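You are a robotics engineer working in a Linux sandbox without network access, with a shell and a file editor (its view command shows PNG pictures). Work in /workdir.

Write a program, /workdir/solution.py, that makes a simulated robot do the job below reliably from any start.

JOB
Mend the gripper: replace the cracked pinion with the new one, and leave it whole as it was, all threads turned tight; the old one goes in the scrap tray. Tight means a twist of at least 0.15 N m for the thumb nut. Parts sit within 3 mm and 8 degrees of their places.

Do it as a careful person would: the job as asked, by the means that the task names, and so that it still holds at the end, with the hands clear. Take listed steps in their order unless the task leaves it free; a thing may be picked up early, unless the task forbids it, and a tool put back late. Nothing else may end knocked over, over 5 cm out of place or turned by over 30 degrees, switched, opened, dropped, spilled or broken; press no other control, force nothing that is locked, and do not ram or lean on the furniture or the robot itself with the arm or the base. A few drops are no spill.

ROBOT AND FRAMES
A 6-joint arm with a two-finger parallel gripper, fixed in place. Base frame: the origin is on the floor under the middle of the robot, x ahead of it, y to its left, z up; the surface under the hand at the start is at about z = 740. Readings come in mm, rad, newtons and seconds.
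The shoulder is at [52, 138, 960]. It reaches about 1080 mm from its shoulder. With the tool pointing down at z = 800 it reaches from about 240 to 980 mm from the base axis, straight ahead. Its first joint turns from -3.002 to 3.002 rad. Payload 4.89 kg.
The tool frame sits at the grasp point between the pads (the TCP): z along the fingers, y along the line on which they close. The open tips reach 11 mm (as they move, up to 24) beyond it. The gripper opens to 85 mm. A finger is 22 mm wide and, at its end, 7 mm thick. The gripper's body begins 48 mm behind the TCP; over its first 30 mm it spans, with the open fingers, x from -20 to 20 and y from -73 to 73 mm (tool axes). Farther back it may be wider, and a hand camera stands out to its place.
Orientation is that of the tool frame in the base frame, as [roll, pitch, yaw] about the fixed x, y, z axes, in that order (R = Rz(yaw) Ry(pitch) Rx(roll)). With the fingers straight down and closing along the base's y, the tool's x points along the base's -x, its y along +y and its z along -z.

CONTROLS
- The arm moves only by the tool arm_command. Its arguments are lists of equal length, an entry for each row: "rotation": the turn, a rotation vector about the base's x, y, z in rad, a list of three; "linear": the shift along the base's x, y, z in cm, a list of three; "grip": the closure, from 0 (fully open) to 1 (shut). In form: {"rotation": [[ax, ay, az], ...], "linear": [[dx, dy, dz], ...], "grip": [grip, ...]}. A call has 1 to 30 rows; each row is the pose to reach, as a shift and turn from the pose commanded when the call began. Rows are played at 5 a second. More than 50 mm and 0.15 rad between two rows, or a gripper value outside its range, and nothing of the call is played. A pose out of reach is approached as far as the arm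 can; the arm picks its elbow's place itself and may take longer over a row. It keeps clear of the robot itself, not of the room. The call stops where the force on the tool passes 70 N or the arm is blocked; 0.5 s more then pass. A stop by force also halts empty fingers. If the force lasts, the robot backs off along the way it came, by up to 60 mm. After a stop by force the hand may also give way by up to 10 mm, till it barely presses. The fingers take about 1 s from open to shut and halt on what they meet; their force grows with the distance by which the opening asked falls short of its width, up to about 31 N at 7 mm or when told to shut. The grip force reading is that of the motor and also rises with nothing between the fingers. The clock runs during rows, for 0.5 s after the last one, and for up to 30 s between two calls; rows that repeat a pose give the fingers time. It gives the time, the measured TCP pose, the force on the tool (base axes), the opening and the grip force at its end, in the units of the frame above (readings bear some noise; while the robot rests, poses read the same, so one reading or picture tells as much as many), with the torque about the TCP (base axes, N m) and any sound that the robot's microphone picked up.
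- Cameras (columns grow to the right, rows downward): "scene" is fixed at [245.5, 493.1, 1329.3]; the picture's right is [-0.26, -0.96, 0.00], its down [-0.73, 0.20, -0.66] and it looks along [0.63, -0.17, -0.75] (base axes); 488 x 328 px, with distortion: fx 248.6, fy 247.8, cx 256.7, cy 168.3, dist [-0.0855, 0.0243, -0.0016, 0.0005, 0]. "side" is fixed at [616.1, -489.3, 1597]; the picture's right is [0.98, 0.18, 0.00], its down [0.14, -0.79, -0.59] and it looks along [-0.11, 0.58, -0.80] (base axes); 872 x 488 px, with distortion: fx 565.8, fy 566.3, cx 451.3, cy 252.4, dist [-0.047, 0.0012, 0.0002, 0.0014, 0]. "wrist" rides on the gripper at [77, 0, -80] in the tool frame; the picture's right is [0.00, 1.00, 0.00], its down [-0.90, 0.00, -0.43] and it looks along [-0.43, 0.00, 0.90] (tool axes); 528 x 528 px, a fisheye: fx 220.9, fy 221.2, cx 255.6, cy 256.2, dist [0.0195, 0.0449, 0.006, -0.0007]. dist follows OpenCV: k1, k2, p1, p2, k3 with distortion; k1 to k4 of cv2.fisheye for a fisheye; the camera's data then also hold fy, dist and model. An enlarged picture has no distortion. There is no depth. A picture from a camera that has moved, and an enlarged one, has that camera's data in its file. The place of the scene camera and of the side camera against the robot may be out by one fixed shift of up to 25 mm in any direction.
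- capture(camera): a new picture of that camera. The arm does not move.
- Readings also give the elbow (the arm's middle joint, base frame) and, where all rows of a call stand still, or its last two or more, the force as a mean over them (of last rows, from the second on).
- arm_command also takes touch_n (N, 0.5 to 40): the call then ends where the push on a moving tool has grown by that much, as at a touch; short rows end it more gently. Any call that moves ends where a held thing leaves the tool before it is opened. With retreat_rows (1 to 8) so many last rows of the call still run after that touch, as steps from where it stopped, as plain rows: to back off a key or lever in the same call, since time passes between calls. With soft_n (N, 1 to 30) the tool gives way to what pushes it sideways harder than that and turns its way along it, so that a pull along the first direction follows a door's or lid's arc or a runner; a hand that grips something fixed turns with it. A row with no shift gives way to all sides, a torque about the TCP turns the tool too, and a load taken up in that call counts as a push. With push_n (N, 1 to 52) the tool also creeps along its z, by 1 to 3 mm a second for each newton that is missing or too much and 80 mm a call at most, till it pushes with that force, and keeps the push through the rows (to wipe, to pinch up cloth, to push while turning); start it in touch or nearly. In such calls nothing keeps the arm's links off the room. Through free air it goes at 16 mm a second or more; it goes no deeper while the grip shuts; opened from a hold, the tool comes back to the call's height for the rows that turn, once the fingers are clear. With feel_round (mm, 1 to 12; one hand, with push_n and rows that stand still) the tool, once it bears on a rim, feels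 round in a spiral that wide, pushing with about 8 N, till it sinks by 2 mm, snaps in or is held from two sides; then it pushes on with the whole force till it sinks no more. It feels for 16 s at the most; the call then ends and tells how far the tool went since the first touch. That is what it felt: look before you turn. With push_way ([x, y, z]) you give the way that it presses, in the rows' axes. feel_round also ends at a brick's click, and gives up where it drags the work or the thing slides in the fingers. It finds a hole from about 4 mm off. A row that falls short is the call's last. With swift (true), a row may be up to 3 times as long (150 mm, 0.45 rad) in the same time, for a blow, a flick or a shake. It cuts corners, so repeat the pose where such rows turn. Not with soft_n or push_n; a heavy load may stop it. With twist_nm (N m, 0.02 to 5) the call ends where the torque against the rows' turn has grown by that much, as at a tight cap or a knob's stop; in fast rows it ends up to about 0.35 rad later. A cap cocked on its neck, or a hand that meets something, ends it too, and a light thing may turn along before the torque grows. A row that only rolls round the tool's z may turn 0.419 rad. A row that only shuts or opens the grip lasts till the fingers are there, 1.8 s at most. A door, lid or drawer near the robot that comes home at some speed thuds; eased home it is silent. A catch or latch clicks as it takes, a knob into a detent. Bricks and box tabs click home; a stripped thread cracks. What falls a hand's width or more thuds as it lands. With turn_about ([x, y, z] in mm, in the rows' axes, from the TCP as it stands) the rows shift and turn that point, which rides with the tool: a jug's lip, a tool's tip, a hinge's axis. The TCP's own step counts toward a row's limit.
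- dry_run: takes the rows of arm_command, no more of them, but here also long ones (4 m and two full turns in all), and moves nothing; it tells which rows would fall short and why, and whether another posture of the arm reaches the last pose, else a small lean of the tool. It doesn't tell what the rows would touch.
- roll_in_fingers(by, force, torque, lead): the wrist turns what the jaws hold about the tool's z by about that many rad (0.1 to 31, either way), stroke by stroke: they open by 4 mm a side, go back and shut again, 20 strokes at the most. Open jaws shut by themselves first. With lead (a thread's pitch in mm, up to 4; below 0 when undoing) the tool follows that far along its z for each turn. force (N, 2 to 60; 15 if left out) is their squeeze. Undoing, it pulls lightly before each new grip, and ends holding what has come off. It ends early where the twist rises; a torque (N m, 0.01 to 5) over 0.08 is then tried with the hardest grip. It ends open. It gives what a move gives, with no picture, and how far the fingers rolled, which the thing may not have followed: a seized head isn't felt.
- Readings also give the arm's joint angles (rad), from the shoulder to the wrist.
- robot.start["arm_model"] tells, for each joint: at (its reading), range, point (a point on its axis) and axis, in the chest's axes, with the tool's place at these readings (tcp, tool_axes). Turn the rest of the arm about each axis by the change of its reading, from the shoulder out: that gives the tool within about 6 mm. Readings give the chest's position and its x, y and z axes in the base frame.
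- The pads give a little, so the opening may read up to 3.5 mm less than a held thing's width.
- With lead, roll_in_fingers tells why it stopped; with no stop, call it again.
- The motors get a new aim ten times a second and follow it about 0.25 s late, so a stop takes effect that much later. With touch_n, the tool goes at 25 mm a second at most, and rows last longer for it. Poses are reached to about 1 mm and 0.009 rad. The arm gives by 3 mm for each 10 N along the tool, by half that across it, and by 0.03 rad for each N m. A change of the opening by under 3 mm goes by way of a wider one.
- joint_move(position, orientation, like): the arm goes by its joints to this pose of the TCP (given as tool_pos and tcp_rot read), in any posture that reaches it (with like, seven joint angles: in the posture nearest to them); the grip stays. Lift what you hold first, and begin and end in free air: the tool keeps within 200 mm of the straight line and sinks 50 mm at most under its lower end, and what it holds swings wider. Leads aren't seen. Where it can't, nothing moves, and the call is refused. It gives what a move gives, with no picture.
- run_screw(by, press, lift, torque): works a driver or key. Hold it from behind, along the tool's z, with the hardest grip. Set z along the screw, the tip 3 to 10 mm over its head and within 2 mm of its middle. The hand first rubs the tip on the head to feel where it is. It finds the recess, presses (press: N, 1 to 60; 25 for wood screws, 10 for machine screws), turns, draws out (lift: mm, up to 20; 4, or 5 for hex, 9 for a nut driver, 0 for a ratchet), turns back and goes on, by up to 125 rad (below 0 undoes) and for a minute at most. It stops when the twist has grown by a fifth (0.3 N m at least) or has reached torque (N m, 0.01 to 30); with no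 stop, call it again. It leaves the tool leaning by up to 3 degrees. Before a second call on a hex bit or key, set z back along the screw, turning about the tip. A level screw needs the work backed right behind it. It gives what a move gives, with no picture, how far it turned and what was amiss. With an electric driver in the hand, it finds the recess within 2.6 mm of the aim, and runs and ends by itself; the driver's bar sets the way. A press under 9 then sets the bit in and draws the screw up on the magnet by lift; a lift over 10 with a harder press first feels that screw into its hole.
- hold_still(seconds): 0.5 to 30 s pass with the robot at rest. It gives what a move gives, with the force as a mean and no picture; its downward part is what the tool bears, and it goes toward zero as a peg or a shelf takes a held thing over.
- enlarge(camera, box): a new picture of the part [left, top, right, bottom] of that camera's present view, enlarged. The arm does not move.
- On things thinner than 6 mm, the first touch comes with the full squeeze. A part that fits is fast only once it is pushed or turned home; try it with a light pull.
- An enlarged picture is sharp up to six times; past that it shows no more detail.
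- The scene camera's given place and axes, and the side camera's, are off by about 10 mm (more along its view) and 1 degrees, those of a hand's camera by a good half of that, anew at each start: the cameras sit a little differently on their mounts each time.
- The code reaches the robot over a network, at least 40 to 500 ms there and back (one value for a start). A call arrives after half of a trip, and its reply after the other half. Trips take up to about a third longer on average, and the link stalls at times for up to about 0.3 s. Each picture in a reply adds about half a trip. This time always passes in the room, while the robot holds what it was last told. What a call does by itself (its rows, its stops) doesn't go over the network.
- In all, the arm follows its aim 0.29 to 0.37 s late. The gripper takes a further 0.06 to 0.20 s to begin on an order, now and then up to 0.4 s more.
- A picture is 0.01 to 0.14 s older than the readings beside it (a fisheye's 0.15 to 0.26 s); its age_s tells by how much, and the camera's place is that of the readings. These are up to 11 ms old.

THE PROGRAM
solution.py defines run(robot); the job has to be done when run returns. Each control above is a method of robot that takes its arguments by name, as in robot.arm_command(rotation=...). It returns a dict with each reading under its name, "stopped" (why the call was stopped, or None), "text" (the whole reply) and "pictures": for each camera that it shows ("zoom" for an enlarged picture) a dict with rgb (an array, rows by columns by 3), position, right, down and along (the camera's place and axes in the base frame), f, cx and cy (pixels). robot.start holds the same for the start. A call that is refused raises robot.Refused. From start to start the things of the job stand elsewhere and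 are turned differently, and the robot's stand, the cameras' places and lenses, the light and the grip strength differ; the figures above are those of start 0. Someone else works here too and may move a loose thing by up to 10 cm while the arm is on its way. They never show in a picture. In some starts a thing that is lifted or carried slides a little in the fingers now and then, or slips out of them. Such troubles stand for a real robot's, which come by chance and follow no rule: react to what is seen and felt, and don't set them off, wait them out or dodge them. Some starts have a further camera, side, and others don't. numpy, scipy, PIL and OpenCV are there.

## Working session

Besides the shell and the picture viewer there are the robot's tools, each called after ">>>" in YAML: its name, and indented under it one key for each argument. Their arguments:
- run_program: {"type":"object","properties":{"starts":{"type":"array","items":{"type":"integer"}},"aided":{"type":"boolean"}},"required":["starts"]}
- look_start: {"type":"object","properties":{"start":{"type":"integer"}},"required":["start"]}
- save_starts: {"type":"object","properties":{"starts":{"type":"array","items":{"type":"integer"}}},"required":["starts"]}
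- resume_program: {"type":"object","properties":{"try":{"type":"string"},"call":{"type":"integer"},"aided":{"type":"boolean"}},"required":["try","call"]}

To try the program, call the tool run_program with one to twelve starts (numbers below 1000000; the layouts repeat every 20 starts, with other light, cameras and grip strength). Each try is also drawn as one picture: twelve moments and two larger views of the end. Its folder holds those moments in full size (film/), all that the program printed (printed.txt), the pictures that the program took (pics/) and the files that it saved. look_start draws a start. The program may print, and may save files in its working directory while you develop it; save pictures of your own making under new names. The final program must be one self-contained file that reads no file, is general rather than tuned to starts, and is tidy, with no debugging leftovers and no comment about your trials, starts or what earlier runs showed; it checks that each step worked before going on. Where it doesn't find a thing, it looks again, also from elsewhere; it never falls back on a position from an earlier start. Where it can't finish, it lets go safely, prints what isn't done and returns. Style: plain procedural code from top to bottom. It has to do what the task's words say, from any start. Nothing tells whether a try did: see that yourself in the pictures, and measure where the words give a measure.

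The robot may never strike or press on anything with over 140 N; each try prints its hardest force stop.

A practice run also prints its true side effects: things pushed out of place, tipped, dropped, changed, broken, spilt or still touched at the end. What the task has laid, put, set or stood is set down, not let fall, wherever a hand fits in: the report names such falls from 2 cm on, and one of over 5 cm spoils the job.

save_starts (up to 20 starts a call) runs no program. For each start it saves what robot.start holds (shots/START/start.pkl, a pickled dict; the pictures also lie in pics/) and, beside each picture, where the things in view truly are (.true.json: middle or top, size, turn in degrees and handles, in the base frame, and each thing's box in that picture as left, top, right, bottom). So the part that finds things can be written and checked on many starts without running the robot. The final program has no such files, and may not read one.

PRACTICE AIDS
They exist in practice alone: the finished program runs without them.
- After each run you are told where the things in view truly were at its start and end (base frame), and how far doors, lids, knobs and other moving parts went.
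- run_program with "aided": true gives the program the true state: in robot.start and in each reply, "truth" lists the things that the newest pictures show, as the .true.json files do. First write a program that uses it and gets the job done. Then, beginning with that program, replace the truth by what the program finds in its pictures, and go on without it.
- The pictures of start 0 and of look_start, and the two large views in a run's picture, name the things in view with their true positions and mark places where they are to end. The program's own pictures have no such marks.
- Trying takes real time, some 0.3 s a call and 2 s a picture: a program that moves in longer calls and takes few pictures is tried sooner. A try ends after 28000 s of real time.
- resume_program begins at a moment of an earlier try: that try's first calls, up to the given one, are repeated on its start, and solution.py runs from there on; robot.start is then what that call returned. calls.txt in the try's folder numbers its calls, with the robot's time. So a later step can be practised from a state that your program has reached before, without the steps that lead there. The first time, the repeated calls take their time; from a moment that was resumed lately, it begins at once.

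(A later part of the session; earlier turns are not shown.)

>>> run_program:
  starts: [0,1,2,3]
  aided: true

```text
start 0: the program ran to its end; ended at 679 s after 410 calls; force stops 0; side effects: none; picture: runs/019_start0/film.png
truly, at the start (base frame, mm): gripper jaw middle [552.0, 156.0, 815.0], turned -45.0 degrees; gripper jaw middle [594.0, 141.0, 815.0], turned 135.0 degrees; new pinion middle [323.0, 320.0, 752.0], turned -69.0 degrees; bearing bridge middle [573.0, 148.0, 832.0], turned -45.0 degrees; thumb nut middle [536.0, 112.0, 835.0], turned -45.0 degrees; thumb nut middle [610.0, 185.0, 835.0], turned -45.0 degrees; cracked pinion middle [573.0, 148.0, 797.0], turned -45.0 degrees; scrap top [820.0, -99.0, 744.0], turned -48.0 degrees; leaflet middle [798.0, 355.0, 873.0], turned -63.0 degrees
truly, at the end (base frame, mm): gripper jaw middle [552.0, 156.0, 815.0], turned -45.0 degrees; gripper jaw middle [594.0, 141.0, 815.0], turned 135.0 degrees; new pinion middle [573.0, 149.0, 797.0], turned -45.0 degrees; spacer bush middle [506.0, 120.0, 749.0], turned -45.0 degrees; shaft bearing middle [538.0, 20.0, 744.0], turned 0.0 degrees; bearing bridge middle [691.0, 22.0, 750.0], turned -45.0 degrees; thumb nut middle [513.0, 70.0, 747.0], turned -126.0 degrees; thumb nut middle [582.0, 267.0, 747.0], turned -98.0 degrees; cracked pinion middle [822.0, -99.0, 756.0], turned 0.0 degrees; scrap top [820.0, -99.0, 744.0], turned -48.0 degrees; leaflet middle [798.0, 355.0, 873.0], turned -63.0 degrees
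The near thumb nut was let fall; trying again.
The far thumb nut was let fall; trying again.
The spacer bush was let fall; trying again.
The spacer bush was let fall; trying again.
The hand cannot get at the spacer bush; trying again.
The hand cannot get at the spacer bush; trying again.
The hand cannot get at the spacer bush; trying again.
Not done: the hand cannot get at the spacer bush

start 1: the program ran to its end; ended at 803 s after 447 calls; force stops 0; side effects: none; picture: runs/019_start1/film.png
truly, at the start (base frame, mm): gripper jaw middle [517.0, 262.0, 815.0], turned -45.0 degrees; gripper jaw middle [558.0, 247.0, 815.0], turned 135.0 degrees; new pinion middle [484.0, 447.0, 752.0], turned -109.0 degrees; bearing bridge middle [537.0, 254.0, 832.0], turned -45.0 degrees; thumb nut middle [501.0, 218.0, 835.0], turned -45.0 degrees; thumb nut middle [574.0, 291.0, 835.0], turned -45.0 degrees; cracked pinion middle [537.0, 254.0, 797.0], turned -45.0 degrees; scrap top [785.0, 7.0, 744.0], turned -48.0 degrees; scrap tray middle [785.0, 7.0, 755.0], turned -48.0 degrees
truly, at the end (base frame, mm): gripper jaw middle [517.0, 262.0, 815.0], turned -45.0 degrees; gripper jaw middle [558.0, 247.0, 815.0], turned 135.0 degrees; new pinion middle [538.0, 254.0, 797.0], turned -135.0 degrees; spacer bush middle [538.0, 255.0, 815.0], turned -85.0 degrees; shaft bearing middle [491.0, 174.0, 744.0], turned -22.0 degrees; bearing bridge middle [651.0, 133.0, 750.0], turned -45.0 degrees; thumb nut middle [464.0, 180.0, 747.0], turned -135.0 degrees; thumb nut middle [521.0, 379.0, 747.0], turned -132.0 degrees; cracked pinion middle [786.0, 6.0, 756.0], turned 0.0 degrees; scrap top [785.0, 7.0, 744.0], turned -48.0 degrees; leaflet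 middle [755.0, 418.0, 873.0], turned -40.0 degrees
The near thumb nut was let fall; trying again.
The far thumb nut was let fall; trying again.
The spacer bush was let fall; trying again.
The spacer bush was let fall; trying again.
The bearing was let fall; trying again.
The hand cannot get at the bearing; trying again.
The hand cannot get at the bearing; trying again.
The hand cannot get at the bearing; trying again.
The hand cannot get at the bearing; trying again.
Not done: the hand cannot get at the bearing

start 2: the program ran to its end; ended at 1138 s after 703 calls; force stops 1, the hardest at 70 N; side effects: none; picture: runs/019_start2/film.png
truly, at the start (base frame, mm): gripper jaw middle [623.0, 156.0, 815.0], turned -45.0 degrees; gripper jaw middle [664.0, 141.0, 815.0], turned 135.0 degrees; new pinion middle [416.0, 362.0, 752.0], turned -157.0 degrees; bearing bridge middle [643.0, 148.0, 832.0], turned -45.0 degrees; thumb nut middle [607.0, 112.0, 835.0], turned -45.0 degrees; thumb nut middle [680.0, 185.0, 835.0], turned -45.0 degrees; cracked pinion middle [643.0, 148.0, 797.0], turned -45.0 degrees; scrap top [891.0, -99.0, 744.0], turned -48.0 degrees
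truly, at the end (base frame, mm): gripper jaw middle [623.0, 156.0, 815.0], turned -45.0 degrees; gripper jaw middle [664.0, 141.0, 815.0], turned 135.0 degrees; new pinion middle [643.0, 148.0, 797.0], turned -135.0 degrees; bearing bridge middle [643.0, 149.0, 832.0], turned -45.0 degrees; thumb nut middle [589.0, 102.0, 752.0], turned 177.0 degrees; thumb nut middle [613.0, 280.0, 747.0], turned -143.0 degrees; cracked pinion middle [892.0, -100.0, 756.0], turned 0.0 degrees; scrap top [891.0, -99.0, 744.0], turned -48.0 degrees; scrap tray middle [891.0, -99.0, 755.0], turned -48.0 degrees; leaflet middle [958.0, 350.0, 873.0], turned -41.0 degrees
The near thumb nut was let fall; trying again.
The bearing was let fall; trying again.
The spacer bush was let fall; trying again.
The near thumb nut was let fall; trying again.
The near thumb nut does not go onto its place; trying again.
The near thumb nut does not go onto its place; trying again.
The near thumb nut does not go onto its place; trying again.
The near thumb nut is not between the fingers; trying again.
Not done: the arm was stopped on its way: stopped in row 4: the held thing left the tool; the commanded pose is now the measured one

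start 3: the program ran to its end; ended at 1579 s after 880 calls; force stops 0; side effects: gr nut1 on the floor; picture: runs/019_start3/film.png
truly, at the start (base frame, mm): gripper jaw middle [658.0, 120.0, 815.0], turned -45.0 degrees; gripper jaw middle [700.0, 106.0, 815.0], turned 135.0 degrees; new pinion middle [386.0, 324.0, 752.0], turned 114.0 degrees; bearing bridge middle [679.0, 113.0, 832.0], turned -45.0 degrees; thumb nut middle [642.0, 76.0, 835.0], turned -45.0 degrees; thumb nut middle [716.0, 150.0, 835.0], turned -45.0 degrees; cracked pinion middle [679.0, 113.0, 797.0], turned -45.0 degrees; scrap top [926.0, -135.0, 744.0], turned -48.0 degrees
truly, at the end (base frame, mm): gripper jaw middle [658.0, 120.0, 815.0], turned -45.0 degrees; gripper jaw middle [700.0, 106.0, 815.0], turned 135.0 degrees; new pinion middle [679.0, 113.0, 797.0], turned 135.0 degrees; spacer bush middle [679.0, 113.0, 815.0], turned -45.0 degrees; bearing bridge middle [679.0, 114.0, 832.0], turned -45.0 degrees; thumb nut middle [642.0, 76.0, 835.0], turned -162.0 degrees; thumb nut middle [1107.0, -424.0, 7.0], turned -116.0 degrees; cracked pinion middle [927.0, -135.0, 756.0], turned 0.0 degrees; scrap top [926.0, -135.0, 744.0], turned -48.0 degrees; scrap tray middle [926.0, -135.0, 755.0], turned -48.0 degrees
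The far thumb nut was let fall; trying again.
The bearing was let fall; trying again.
The bearing could not be picked up; trying again.
The far thumb nut is not between the fingers; trying again.
The far thumb nut was not found; trying again.
The far thumb nut was not found; trying again.
The far thumb nut was not found; trying again.
The far thumb nut was not found; trying again.
Not done: the far thumb nut was not found
```

```bash
cd /workdir; grep -v "touch\|pull\|blob\|tray\|in hand\|standing" runs/019_start0/log.txt | sed -e 's/array//g; s/thumb nut/nut/g; s/ \+/ /g' | cut -c1-170 | head -75
```

```text
[33.2] calibration 9 [-0.37 -3.78 0.23 -0.35 -0.37 0.68 1.79 -3.81 -0.27 -0.67 0. 0. 0.04 -0.03 0. 0. ] 0.19 ERR [-0.05 0.13] -0.27 -0.06
[44.1] fit new pinion [-298.2 -55.76 0. ] tilt 0 yaw 111 0.55
[49.0] grasp new pinion [-298.2 -55.76 0. ] [ 0. 21.05 0. 0. ] ('TRUE', (([-298., -56., 12.]), 0))
[162.6] carry near nut 17 [[-1, -52, 111], [-1, -61, 111], [-1, -70, 111], [0, -79, 111], [0, -87, 108], [0, -96, 92], [0, -108, 57]]
[166.9] INJECT near nut [ -0.13 -103.79 68.07]
[166.9] lies ('TRUE', (([ 13., -98., 7.]), 0))
[166.9] TROUBLE the near nut was let fall [ -0.12 -103.78 95.07]
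[185.2] fit near nut [ 13.49 -97.81 0. ] tilt 0 yaw 90 0.68
[185.2] fit near nut [ 14.47 -95.31 0. ] tilt 40 yaw 68 0.45
[185.2] fit near nut [ 14.02 -97.24 0. ] tilt 90 yaw 79 0.28
[185.2] fit near nut [ 13.44 -97.85 0. ] tilt 180 yaw 90 0.26
[192.7] grasp near nut [ 13.49 -97.81 0. ] [ 0. 90. 0. 0.] ('TRUE', (([ 13., -98., 7.]), 0))
[309.7] carry far nut 20 [[-1, 52, 111], [-16, 66, 111], [-31, 80, 111], [-50, 85, 49], [-71, 83, 36], [-91, 80, 36], [-115, 78, 36]]
[314.9] INJECT far nut [-115.02 78.61 35.57]
[314.9] lies ('TRUE', (([-77., 90., 7.]), 180))
[314.9] TROUBLE the far nut was let fall [-115.06 78.75 62.57]
[333.4] fit far nut [-77.12 89.06 0. ] tilt 0 yaw 90 0.51
[333.4] fit far nut [-76.75 92. 0. ] tilt 40 yaw 83 0.41
[333.4] fit far nut [-76.61 88.89 0. ] tilt 90 yaw 96 0.25
[333.4] fit far nut [-77.28 90.24 0. ] tilt 180 yaw 90 0.44
[340.3] grasp far nut [-77.12 89.06 0. ] [ 0. 105. 0. 0.] ('TRUE', (([-77., 90., 7.]), 180))
[363.7] carry bearing bridge 21 [[0, 0, 111], [27, 0, 117], [57, -1, 117], [86, -2, 117], [113, -3, 109], [143, -4, 38], [173, -5, 36]]
[373.9] down bearing bridge [172.81 -5.86 0.14]
[396.4] carry bearing 19 [[0, -1, 101], [8, -20, 101], [18, -42, 111], [27, -63, 103], [37, -85, 64], [50, -100, 36], [66, -116, 36]]
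[406.1] down bearing [ 66.44 -114.67 -0.73]
[430.8] carry spacer bush 17 [[0, 0, 101], [-8, -19, 101], [-17, -39, 110], [-25, -58, 110], [-33, -77, 72], [-41, -93, 36], [-53, -110, 36]]
[440.0] down spacer bush [ -52.75 -109.39 -0.2 ]
[471.3] carry cracked pinion 40 [[0, 0, 101], [28, -66, 102], [82, -88, 36], [149, -82, 36], [215, -55, 36], [282, -28, 36], [351, 1, 36]]
[487.2] down cracked pinion [351.45 0.43 3.92]
[501.1] marks [[-0.16588696877909115], [-0.009192360811610456], [-0.17048617435681734], [-0.07175764131844886]]
[505.4] fit new pinion [-298.64 -55.61 0. ] tilt 0 yaw 21 0.53
[520.4] carry new pinion 37 [[-298, -57, 36], [-240, -68, 36], [-179, -80, 36], [-123, -88, 36], [-62, -88, 36], [-25, -58, 111], [0, 0, 101]]
[539.6] slide new pinion True [ 0.39 0.52 43.43] [-0.7, -0.7, 0.5]
[545.8] fit spacer bush [ -53.11 -109.21 0. ] tilt 0 yaw 90 0.67
[560.6] carry spacer bush 19 [[-53, -109, 36], [-41, -93, 36], [-33, -77, 66], [-25, -58, 109], [-17, -39, 109], [-8, -19, 101], [0, 0, 101]]
[562.2] INJECT spacer bush [-40.1 -92.85 35. ]
[562.2] lies ('TRUE', (([ -50., -111., 6.]), 0))
[562.2] TROUBLE the spacer bush was let fall [-40.22 -92.3 60.57]
[580.4] fit spacer bush [-0.75 -0.95 69. ] tilt 0 yaw 45 0.26
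[580.4] fit spacer bush [ 15.08 -10.01 55. ] tilt 0 yaw 45 0.35
[580.4] fit spacer bush [-48.44 -50.47 8. ] tilt 0 yaw 45 0.43
[593.5] fit spacer bush [ -50.23 -110.33 0. ] tilt 0 yaw 90 0.66
[593.5] fit spacer bush [ -50.18 -110.04 0. ] tilt 90 yaw -97 0.31
[598.1] grasp spacer bush [ -50.23 -110.33 0. ] [ 0. 45. 0. 0.] ('TRUE', (([ -50., -111., 6.]), 0))
[603.6] fit spacer bush [ -50.13 -110.54 0. ] tilt 0 yaw 45 0.68
[618.4] carry spacer bush 19 [[-50, -111, 36], [-41, -93, 36], [-33, -77, 47], [-25, -58, 108], [-17, -39, 108], [-8, -19, 101], [0, 0, 101]]
[621.6] INJECT spacer bush [-21.21 -50.13 108.4 ]
[621.6] lies ('TRUE', (([-27., -67., 9.]), 90))
[621.6] TROUBLE the spacer bush was let fall [-20.47 -49.29 135.27]
[640.5] fit spacer bush [-26.75 -67.26 0. ] tilt 0 yaw 90 0.27
[640.5] fit spacer bush [-26.86 -67.74 0. ] tilt 90 yaw -90 0.61
[645.1] TROUBLE the hand cannot get at the spacer bush [-26.86 32.26 320. ]
[651.5] fit spacer bush [-26.69 -67.57 0. ] tilt 0 yaw 90 0.27
[651.5] fit spacer bush [-26.76 -68. 0. ] tilt 90 yaw -90 0.61
[656.2] TROUBLE the hand cannot get at the spacer bush [-26.76 32. 320. ]
[662.6] fit spacer bush [-26.71 -67.41 0. ] tilt 0 yaw 90 0.27
[662.6] fit spacer bush [-26.75 -67.83 0. ] tilt 90 yaw 90 0.6
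[667.2] TROUBLE the hand cannot get at the spacer bush [-26.75 32.17 320. ]
[673.5] fit spacer bush [-26.46 -67.38 0. ] tilt 0 yaw 90 0.27
[673.5] fit spacer bush [-26.69 -67.8 0. ] tilt 90 yaw 90 0.61
[678.3] TROUBLE the hand cannot get at the spacer bush [-26.69 32.2 320. ]
```

```bash
cd /workdir && cat mk.sh && cat dbg.py && cat exp_inject.py && sed -n 1,420p main.py
```

```text
#!/bin/bash
cd /workdir
if [ "$1" = final ]; then grep -v '^\s*note(' main.py > solution.py; else cat main.py dbg.py $1 > solution.py; fi
python -c "import solution" && wc -l solution.py


def note(*a):
    np.set_printoptions(precision=2, suppress=True, linewidth=250, legacy="1.25")
    f = lambda x: round(float(x), 2) if isinstance(x, (float, np.floating)) else x
    with open("log.txt", "a") as out:
        print(f"[{S.reply['clock']}]", *[f(x) for x in a], file=out)


def TRUTH(part):
    if "truth" not in S.reply:
        return ""
    T = S.robot.capture(camera="wrist")["truth"]
    T = T["things"] if isinstance(T, dict) else T
    T = [(np.round(in_work(np.array(t["centre"]))), t.get("tilt")) for t in T if "centre" in t and part.name.split()[-1] == t["name"].split()[-1]]
    return ("TRUE", min(T, key=lambda t: np.linalg.norm(t[0] - in_work(part.foot)))) if T else ""


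import os, sys
RNG = np.random.default_rng(int.from_bytes(os.urandom(4), "little"))
CHANCE = {"nut": 0.55, "bearing": 0.4, "bush": 0.4, "bridge": 0.0, "pinion": 0.0}
real_play = play
DROPS = {}


def play(rows, **options):
    part = S.holding
    if (part and sys._getframe(1).f_code.co_name == "carry" and sys._getframe(2).f_code.co_name != "move_clear"
            and RNG.random() < CHANCE[part.name.split()[-1]] and DROPS.get(part.name, 0) < 2):
        DROPS[part.name] = DROPS.get(part.name, 0) + 1
        rows = rows[:RNG.integers(3, len(rows) + 1)]
        if len(rows) > 30:
            real_play(rows[:-30]); rows = rows[-30:]
        back = attitude(S.yaw, S.lean).inv()
        S.reply = S.robot.arm_command(rotation=[(attitude(*r[1:]) * back).as_rotvec().tolist() for r in rows],
                                      linear=[((r[0] - S.pos) / 10).tolist() for r in rows],
                                      grip=[1] * (len(rows) - 2) + [1 - (part.width + 10) / 85] * 2)
        adopt_pose()
        S.grip = 1 - (part.width + 10) / 85
        note("INJECT", part.name, in_work(foot_in_hand(part)))
        S.robot.hold_still(seconds=6)
        note("  lies", TRUTH(part))
        raise Slipped(f"the {part.name} was let fall")
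    return real_play(rows, **options)
"""Replace the cracked pinion of a rack-and-pinion gripper.

Lengths are in mm and angles in rad. The "work frame" has its origin on the table under the
pinion's shaft, x along the racks and y along the bearing bridge, away from the robot.
A part's "foot" is the middle of its underside.
"""
import itertools
from types import SimpleNamespace

import cv2
import numpy as np
from scipy.ndimage import map_coordinates
from scipy.optimize import least_squares, minimize
from scipy.spatial.transform import Rotation

TABLE_GUESS = 740.0
TIP = 24.0                      # how far the nearly shut finger tips reach beyond the TCP
WRIST = 242.0                   # how far the wrist's middle lies behind the TCP
TRAVEL, OVER = 165.0, 320.0     # the TCP's heights over the table that clear the gripper, and the leaflet
LOW = 36.0                      # the height at which a carried part clears loose things and the tray's rim
FAR = 90.0                      # the leaflet stands beyond this y
THREAD_LEAD, THREAD_LENGTH = 1.0, 6.0
DOWN = Rotation.from_matrix(np.diag([-1.0, 1.0, -1.0]))
UP = np.array([0.0, 0.0, 1.0])

# The red marks in the work frame: two on the housing, then the two on the jaws.
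MARKS = np.array([[-63.0, -34.35, 55.0], [63.0, 34.35, 55.0], [-63.0, -26.2, 55.0], [63.0, 26.2, 55.0]])

# What stays of the gripper, as boxes in the work frame: x, y, half length, half width, top.
BOXES = [(0, 0, 65, 62, 8), (0, 0, 92, 38, 55), (0, 0, 10, 62, 55), (0, 0, 5, 5, 92),
         (0, -52, 7, 7, 82), (0, 52, 7, 7, 82), (0, -52, 3, 3, 102), (0, 52, 3, 3, 102),
         (-63, 0, 15, 13, 108), (63, 0, 15, 13, 108)]

S = SimpleNamespace()           # the robot, its last reply, its commanded pose and what has been measured


class Trouble(Exception):
    """A step has failed and cannot be made good."""


class Slipped(Trouble):
    """The part is no longer in the fingers."""


def unit(angle):
    return np.array([np.cos(angle), np.sin(angle), 0.0])


def wrap(angle, period=2 * np.pi):
    return (angle + period / 2) % period - period / 2


def work(x, y, z):
    """A point of the work frame, in the base frame."""
    return S.origin + x * unit(S.heading) + y * unit(S.heading + np.pi / 2) + z * UP


def in_work(points):
    """Points of the base frame, in the work frame."""
    return (points - S.origin) @ Rotation.from_rotvec(S.heading * UP).as_matrix()


# ---------------------------------------------------------------- the parts

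def ring(radius, z, count=40, x=0.0):
    """Edge samples round a circle: rows of a point and the edge's direction there."""
    turn = (np.arange(count) + 0.5) * 2 * np.pi / count
    cos, sin, zero = np.cos(turn), np.sin(turn), np.zeros(count)
    return np.c_[x + radius * cos, radius * sin, zero + z, -sin, cos, zero]


def lines(a, b, count, copies):
    """Edge samples along a line and its mirror image, repeated evenly round the z axis."""
    a, b = np.array(a, float), np.array(b, float)
    line = np.c_[np.linspace(a, b, count), np.tile((b - a) / np.linalg.norm(b - a), (count, 1))]
    both = np.r_[line, line * [1, -1, 1, 1, -1, 1]].reshape(-1, 3)
    return np.concatenate([Rotation.from_rotvec(2 * np.pi * k / copies * UP).apply(both).reshape(-1, 6)
                           for k in range(copies)])


# width: between the fingers; radius, length: its half extents; grip, tip: the heights over the foot of what
# the pads bear on and of the finger tips; post: the height of the shaft or stud that it goes over;
# approach: the hand's yaw at the seat, in the work frame; hold: its yaw in the hand; period: the turn after
# which it looks the same, 0 if it is round; steps: its cylinders as radius, bottom and top;
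# rests: the tilts at which it may lie after a fall.
NUT = dict(width=26, radius=13, length=13, height=15.3, grip=10.6, tip=3.0, post=102, approach=np.pi / 2, hold=0, period=0,
           bore=3.37, steps=[(6, 0, 6), (13, 6, 15.3)], rests=np.radians([0, 40, 90, 180]),
           edges=np.r_[ring(3.37, 15.3), ring(12.4, 15.3, 60), ring(13, 14.7)])
BRIDGE = dict(width=36, radius=18, length=66, height=20, grip=3, tip=1.2, post=102, approach=np.pi / 2, hold=0, period=np.pi,
              steps=[(18, 0, 6)], rests=[0],
              edges=np.r_[ring(3.5, 6, 24, 52), ring(3.5, 6, 24, -52), ring(16, 19.4, 24),
                          lines((22, 18, 6), (50, 18, 6), 10, 2), lines((66, 1, 6), (66, 4, 6), 4, 2)])
BEARING = dict(width=22, radius=11, length=11, height=9, grip=4.5, tip=1.5, post=92, approach=np.pi / 4, hold=0, period=0,
               bore=4.55, steps=[(11, 0, 9)], rests=np.radians([0, 40, 90]),
               edges=np.r_[ring(4.55, 9, 24), ring(6.4, 9), ring(8.8, 9, 60), ring(11, 8.3)])
BUSH = dict(width=17, radius=8.5, length=8.5, height=12, grip=6, tip=2.0, post=92, approach=np.pi / 4, hold=0, period=0,
            bore=4.6, steps=[(8.5, 0, 12)], rests=np.radians([0, 90]),
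            edges=np.r_[ring(4.6, 12), ring(7.8, 12), ring(8.5, 11.3)])
PINION = dict(width=22, radius=21, length=21, height=24, grip=17, tip=13.0, post=92, approach=np.pi / 4, hold=np.pi / 4,
              period=np.pi / 2, steps=[(21, 0, 10), (11, 10, 24)], rests=[0],
              edges=np.r_[lines((4.6, 0.4, 24), (4.6, 4, 24), 8, 4), ring(11, 23.4), ring(11, 10, 24), ring(14, 10, 24),
                          lines((15, 2.35, 10), (17.5, 2.05, 10), 2, 12), lines((18.5, 1.8, 10), (20.4, 1.1, 10), 2, 12)])


def new_part(name, kind, y, z, warm):
    """A part whose seat is at (0, y, z) in the work frame; warm tells brass and brown from grey and black.

    foot, yaw and tilt tell where it lies, how the hand is to take it, and how far its top leans toward
    that hand's camera; held is its pose in the fingers.
    """
    part = SimpleNamespace(name=name, seat=work(0, y, z), seated=True, lost=False, tilt=0.0, held=None,
                           bias=np.zeros(6), threaded=kind is NUT, warm=warm, **kind)
    part.foot, part.yaw = part.seat, S.heading + part.approach
    S.parts.append(part)
    return part


def grip_height(part, tilt):
    """How high the gripped stretch of the part has its middle when the part rests at that tilt."""
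    return max(radius * abs(np.sin(tilt)) + (part.grip - z) * np.cos(tilt) for radius, *ends in part.steps for z in ends)


def resting_edges(part, tilt):
    """The edges that show from above when the part rests with its top tilted toward -x."""
    if not tilt:
        return part.edges
    edges = np.concatenate([ring(part.bore, 0, 24), ring(part.bore, part.height, 24)] + [
        np.r_[ring(radius, low), ring(radius, high), lines((0, radius, low + 1), (0, radius, high - 1), int(high - low), 1)]
        for radius, low, high in part.steps])
    turn = Rotation.from_rotvec([0, -tilt, 0])
    rays = edges[:, None, :3] + np.arange(3, 30)[:, None] * turn.inv().apply(UP)
    off, z = np.hypot(rays[..., 0], rays[..., 1]), rays[..., 2]
    hidden = np.any([(part.bore - 0.2 < off) & (off < radius + 0.2) & (low - 0.01 < z) & (z < high + 0.01)
                     for radius, low, high in part.steps], (0, 2))
    return np.c_[turn.apply(edges[~hidden, :3] - part.grip * UP) + grip_height(part, tilt) * UP, turn.apply(edges[~hidden, 3:])]


def off_part(part, points, yaw=0.0):
    """How far points, counted from the part's foot, lie outside its outline."""
    along = np.clip(points @ unit(yaw), part.radius - part.length, part.length - part.radius)
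    return np.linalg.norm((points - along[..., None] * unit(yaw))[..., :2], axis=-1) - part.radius


# ---------------------------------------------------------------- keeping clear

def patch(x0, x1, y0, y1, z):
    """Points that cover a rectangle and its mirror image across the x axis."""
    x, y = np.meshgrid(*(np.linspace(a, b, int((b - a) / 5) + 2) for a, b in ((x0, x1), (y0, y1))))
    return np.c_[np.r_[x, x].ravel(), np.r_[y, -y].ravel(), np.full(2 * x.size, z)]


def hand_outline(opening):
    """Points on the fingers, their links, the camera and the wrist, in the tool frame."""
    pad = opening / 2
    return np.concatenate([patch(*slab) for slab in (
        (-11, 11, pad, pad + 7, TIP), (-11, 11, pad, pad + 13, 17), (-12, 12, pad, pad + 13, -3),
        (-14, 14, pad, pad + 31, -22), (-18, 18, 0, pad + 38, -45), (-20, 20, 0, 68, -72),
        (-55, 90, 0, 17, -82), (-38, 38, 0, 38, -100), (-55, 96, 0, 17, -115), (-38, 38, 0, 38, -180),
        (-55, 55, 0, 55, -WRIST))])


def gripper_height(points, margin):
    """How high the gripper stands under these points, or within margin of them."""
    x, y, _ = np.moveaxis(in_work(points), -1, 0)
    boxes = BOXES + [(0, in_work(part.seat)[1], part.radius, part.length, in_work(part.seat)[2] + part.height)
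                     for part in S.parts if part.seated]
    return np.max([top * ((np.abs(x - cx) < dx + margin) & (np.abs(y - cy) < dy + margin)) for cx, cy, dx, dy, top in boxes], 0)


def headroom(points, margin, plan=None):
    """How far the points stay above the table, the gripper and the things on a plan of the table.

    A thing counts as rising steeply from its outline, as the leaflet does; before the leaflet all are low.
    """
    ground = gripper_height(points, margin)
    if plan:
        cells = ((points - plan.places[0, 0]) / plan.scale)[:, 1::-1]
        inside = map_coordinates(plan.depth, cells.T, order=1, cval=-99) + margin
        ground = np.maximum(ground, np.minimum(12 + 2 * inside, np.where(in_work(points)[:, 1] > FAR, 270, 26)) * (inside > 0))
    return (points[:, 2] - S.origin[2] - ground).min()


def within_reach(pos, rot=DOWN):
    """The TCP place nearest to pos, and as high, that the arm easily reaches."""
    wrist = pos - rot.apply(WRIST * UP) - S.shoulder
    out = np.linalg.norm(wrist[:2])
    return pos + wrist * [1, 1, 0] * (np.clip(out, 270, 105 + np.sqrt(800 ** 2 - wrist[2] ** 2)) / out - 1)


# ---------------------------------------------------------------- moving

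def attitude(yaw, lean=(0, 0, 0)):
    """Fingers down and turned by yaw, then leant by a rotation vector. At yaw 0 the camera is on the -x side."""
    return Rotation.from_rotvec(lean) * Rotation.from_rotvec(yaw * UP) * DOWN


def tool_pose():
    return np.array(S.reply["tool_pos"], float), Rotation.from_euler("xyz", S.reply["tcp_rot"])


def neutral_yaw():
    """The yaw at which the wrist's last joint is in the middle of its range."""
    return S.reply["joint angles"][0]


def adopt_pose():
    """Take the measured pose as the commanded one."""
    S.pos, rot = tool_pose()
    axis = np.cross(-UP, rot.apply(UP))
    S.lean = axis * np.arctan2(np.linalg.norm(axis), -rot.apply(UP)[2]) / max(np.linalg.norm(axis), 1e-9)
    yaw = (Rotation.from_rotvec(-S.lean) * rot * DOWN.inv()).as_rotvec()[2]
    about = neutral_yaw() - S.reply["joint angles"][-1]
    S.yaw = about + wrap(yaw - about)


def play(rows, **options):
    """Run through rows of (place, yaw, lean). Returns why the arm stopped short, or None."""
    for first in range(0, len(rows), 30):
        batch, back = rows[first:first + 30], attitude(S.yaw, S.lean).inv()
        S.reply = S.robot.arm_command(
            rotation=[(attitude(*row[1:]) * back).as_rotvec().tolist() for row in batch],
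            linear=[((row[0] - S.pos) / 10).tolist() for row in batch], grip=[S.grip] * len(batch), **options)
        S.pos, S.yaw, S.lean = batch[-1]
        if S.reply["stopped"]:
            note("stop", S.reply["stopped"], in_work(tool_pose()[0]), S.reply["grip_width"]) if "as much as was asked" not in S.reply["stopped"] else 0
            adopt_pose()
        if S.holding and S.reply["grip_width"] < S.held_width - 5:
            raise Slipped(f"the {S.holding.name} slipped out of the fingers")
        if S.reply["stopped"]:
            return S.reply["stopped"]
    return None


def move(pos=None, yaw=None, lean=None, width=None, step=40.0, turn=0.14, rest=0, **options):
    """Go straight to a pose and an opening; what is left out stays. Returns why it stopped short, or None."""
    shift = np.zeros(3) if pos is None else pos - S.pos
    spin = 0.0 if yaw is None else yaw - S.yaw
    tilt = np.zeros(3) if lean is None else np.array(lean, float) - S.lean
    if width is not None:
        S.grip = float(np.clip(1 - width / 85.0, 0, 1))
    count = int(max(1, np.ceil(np.linalg.norm(shift) / step), np.ceil(np.hypot(spin, np.linalg.norm(tilt)) / turn)))
    shares = np.r_[np.arange(1, count + 1) / count, np.ones(rest)]
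    return play([(S.pos + s * shift, S.yaw + s * spin, S.lean + s * tilt) for s in shares], **options)


def go(*pose, **options):
    """A move through free air, which has to arrive."""
    for _ in range(2):
        why = move(*pose, **options)
        if not why:
            return
    raise Trouble(f"the arm was stopped on its way: {why}")


def settle(pos, yaw=None, lean=None):
    """Go to a pose and take out what the arm falls short of it."""
    yaw, lean = S.yaw if yaw is None else yaw, S.lean if lean is None else lean
    go(pos, yaw, lean)
    for _ in range(3):
        at, rot = tool_pose()
        if np.abs(at - pos).max() < 0.45 and (rot * attitude(yaw, lean).inv()).magnitude() < 0.007:
            return
        adopt_pose()
        S.pos, S.yaw, S.lean = 0.8 * S.pos + 0.2 * pos, 0.8 * S.yaw + 0.2 * yaw, 0.8 * S.lean + 0.2 * np.array(lean)
        go(pos, yaw, lean)


def travel(point, height=TRAVEL, yaw=None, width=None):
    """Bring the TCP so high over the point, or as near as the arm reaches; at the far side, over the leaflet."""
    yaw = S.yaw if yaw is None else yaw
    goal = np.r_[point[:2], S.origin[2] + height]
    level = max(S.pos[2], goal[2])
    if max(in_work(S.pos)[1], in_work(goal)[1]) > FAR and np.linalg.norm((goal - S.pos)[:2]) > 20:
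        level = max(level, S.origin[2] + OVER)
    if level > S.pos[2] + 3:
        go(within_reach(np.r_[S.pos[:2], level]))
    if level > goal[2] + 3:
        go(within_reach(np.r_[goal[:2], level]), yaw, (0, 0, 0))
    go(within_reach(goal), yaw, (0, 0, 0), width=width, rest=2)


def feel_down(depth, force=4.0):
    """Lower the hand by at most depth, on past mere rubs, till it bears on something. Returns whether it does."""
    goal, reached = S.pos - depth * UP, np.inf
    while move(goal, step=4, touch_n=force):
        note("touch", in_work(S.pos), S.reply["force"])
        if S.pos[2] > reached - 0.4:
            return True
        reached = S.pos[2]
    return False


# ---------------------------------------------------------------- pictures

def placed(picture):
    """The picture with the place that the wrist camera has now."""
    pos, rot = tool_pose()
    return dict(picture, tool=(pos, rot), position=pos + rot.apply(S.mount[0]), axes=rot.as_matrix() @ S.mount[1])


def project(view, points):
    local = (np.asarray(points, float) - view["position"]) @ view["axes"]
    if view.get("model") == "fisheye":
        off = np.maximum(np.hypot(local[..., 0], local[..., 1]), 1e-9)
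        angle = np.arctan2(off, local[..., 2])
        bent = angle * (1 + sum(k * angle ** (2 * i + 2) for i, k in enumerate(view["dist"])))
        flat = local[..., :2] * (bent / off)[..., None]
    else:
        flat = local[..., :2] / np.maximum(local[..., 2:], 1e-6)
    return flat * [view["f"], view.get("fy", view["f"])] + [view["cx"], view["cy"]]


def on_plane(view, pixels, z):
    """Where pixels of an enlarged picture lie on the level plane at height z."""
    flat = (np.asarray(pixels, float) - [view["cx"], view["cy"]]) / view["f"]
    rays = np.concatenate([flat, np.ones_like(flat[..., :1])], -1) @ view["axes"].T
    return view["position"] + rays * (z - view["position"][2]) / rays[..., 2:]


def capture():
    return placed(S.robot.capture(camera="wrist")["pictures"]["wrist"])


def enlarge(point, radius):
    """An enlarged wrist picture of what lies within radius of the point."""
    lens = placed(S.lens)
    u, v = project(lens, point)
    half = lens["f"] * np.arctan(radius / np.linalg.norm(point - lens["position"]))
    rows, columns = lens["rgb"].shape[:2]
    box = [max(u - half, 0), max(v - half, 0), min(u + half, columns), min(v + half, rows)]
    return placed(S.robot.enlarge(camera="wrist", box=[int(round(b)) for b in box])["pictures"]["zoom"])


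def camera_over(point, height, yaw, lean=(0, 0, 0)):
    """The TCP place that puts the camera so high over the point, along the tool's axis."""
    return point - attitude(yaw, lean).apply(S.mount[0] + height * UP)


def plan_view(view, centre, half, scale):
    """Redraw a picture as seen from above on the level plane through centre.

    Returns the colours, which cells the camera saw past the hand, and each cell's place.
    """
    ticks = np.arange(-half, half + scale / 2, scale)
    places = np.dstack([*np.meshgrid(ticks, ticks), np.zeros((len(ticks),) * 2)]) + centre
    pixels = project(view, places).astype(np.float32)
    colours = cv2.remap(view["rgb"], pixels[..., 0], pixels[..., 1], cv2.INTER_LINEAR).astype(np.float32)
    rows, columns = view["rgb"].shape[:2]
    local = (places - view["position"]) @ view["axes"]
    seen = (pixels > 0).all(-1) & (pixels[..., 0] < columns - 1) & (pixels[..., 1] < rows - 1)
    seen &= (local[..., 2] > 0.5 * np.linalg.norm(local, axis=-1)) & (local[..., 1] < 0.1 * local[..., 2])
    return colours, seen, places


def depth_in(cells, scale):
    """How deep each cell lies within the marked ones; below 0 outside them."""
    inside, outside = (cv2.distanceTransform(mask.astype(np.uint8), cv2.DIST_L2, 5) for mask in (cells, ~cells))
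    return scale * np.clip(inside - outside, -200, 200)


def table_map(view, centre, half=330, scale=2.0):
    """A plan view that tells which cells show bare table, and which show things other than the gripper."""
    colours, seen, places = plan_view(view, centre, half, scale)
    shade = np.log(cv2.GaussianBlur(colours, (0, 0), 0.8) + 6)
    tint = shade[..., ::2] - shade[..., 1:2]
    if S.table_tint is None:
        S.table_tint = np.median(tint[seen], 0)
    near = seen & (np.linalg.norm(tint - S.table_tint, axis=-1) < 0.18)
    usual = np.median(tint[near], 0) if near.any() else S.table_tint
    bare = seen & (np.linalg.norm(tint - usual, axis=-1) < 0.18)
    _, labels, stats, _ = cv2.connectedComponentsWithStats(bare.astype(np.uint8), connectivity=4)
    bare &= stats[labels, 4] * scale ** 2 > 3000
    rays = (view["position"] - places) / (view["position"][2] - centre[2])
    things = seen & ~bare
    for z in (7, 25, 40, 54, 68, 81, 91, 101, 107):
        things &= gripper_height(places + z * rays, 4) < z
    return SimpleNamespace(eye=view["position"], seen=seen, places=places, bare=bare, things=things,
                           warmth=shade[..., 0] - shade[..., 2], depth=depth_in(things, scale), scale=scale)


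def fit_edges(view, edges, frame, guess, spans):
    """Fit a part's edges to a picture.

    A pose is a shift and turns about x, y and z within frame (a place and a rotation). It is sought
    up to spans from guess. Returns the best pose and how well it fits, from about 0 to 1.
    """
    guess, spans = np.array(guess, float), np.array(spans, float)
    pixels_per_mm = view["f"] / np.linalg.norm(frame[0] + frame[1].apply(guess[:3]) - view["position"])
    camera = dict(view, position=frame[1].inv().apply(view["position"] - frame[0]),
                  axes=frame[1].inv().as_matrix() @ view["axes"])
    image = np.log(view["rgb"].astype(np.float32) + 20)

    def scorer(blur):
        sigma = max(blur * pixels_per_mm, 1.0)
        smooth = cv2.GaussianBlur(image, (0, 0), sigma)
        gx, gy = (cv2.Sobel(smooth, cv2.CV_32F, dx, 1 - dx) * sigma / 8 for dx in (1, 0))
        xx, yy, xy = (gx * gx).sum(2), (gy * gy).sum(2), (gx * gy).sum(2)
        norm = (np.sqrt(xx + yy) + 0.06) * (np.sqrt(xx + yy) + 0.005)
        fields = (xx - yy) / norm, 2 * xy / norm

        def score(poses):
            turned = Rotation.from_euler("XYZ", poses[:, 3:]).as_matrix().transpose(0, 2, 1)
            points = edges[:, :3] @ turned + poses[:, None, :3]
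            at = project(camera, points)
            du, dv = np.moveaxis(project(camera, points + 0.1 * edges[:, 3:] @ turned) - at, -1, 0)
            a, b = (map_coordinates(field, [at[..., 1], at[..., 0]], order=1) for field in fields)
            return ((a * (dv * dv - du * du) - b * 2 * du * dv) / (du * du + dv * dv)).mean(1)
        return score

    free = spans > 0
    size = np.abs(edges[:, :2]).max()
    steps = np.r_[[0.7] * 3, [min(0.12, 1.5 / size)] * 2, 0.7 / size]
    ticks = [np.linspace(-s, s, 2 * int(s / d) + 1) if s >= d else [0.0] for s, d in zip(spans, steps)]
    grid = guess + np.array(list(itertools.product(*ticks)))
    rough, sharp = scorer(0.4), scorer(0.13)
    values = np.concatenate([rough(chunk) for chunk in np.array_split(grid, len(grid) // 2000 + 1)])
    simplex = np.r_[np.zeros((1, free.sum())), np.eye(free.sum())]
    fits = []
    for pose in grid[np.argsort(-values)[:3]]:
        for score, stride in ((rough, 0.7), (sharp, 0.3)):
```

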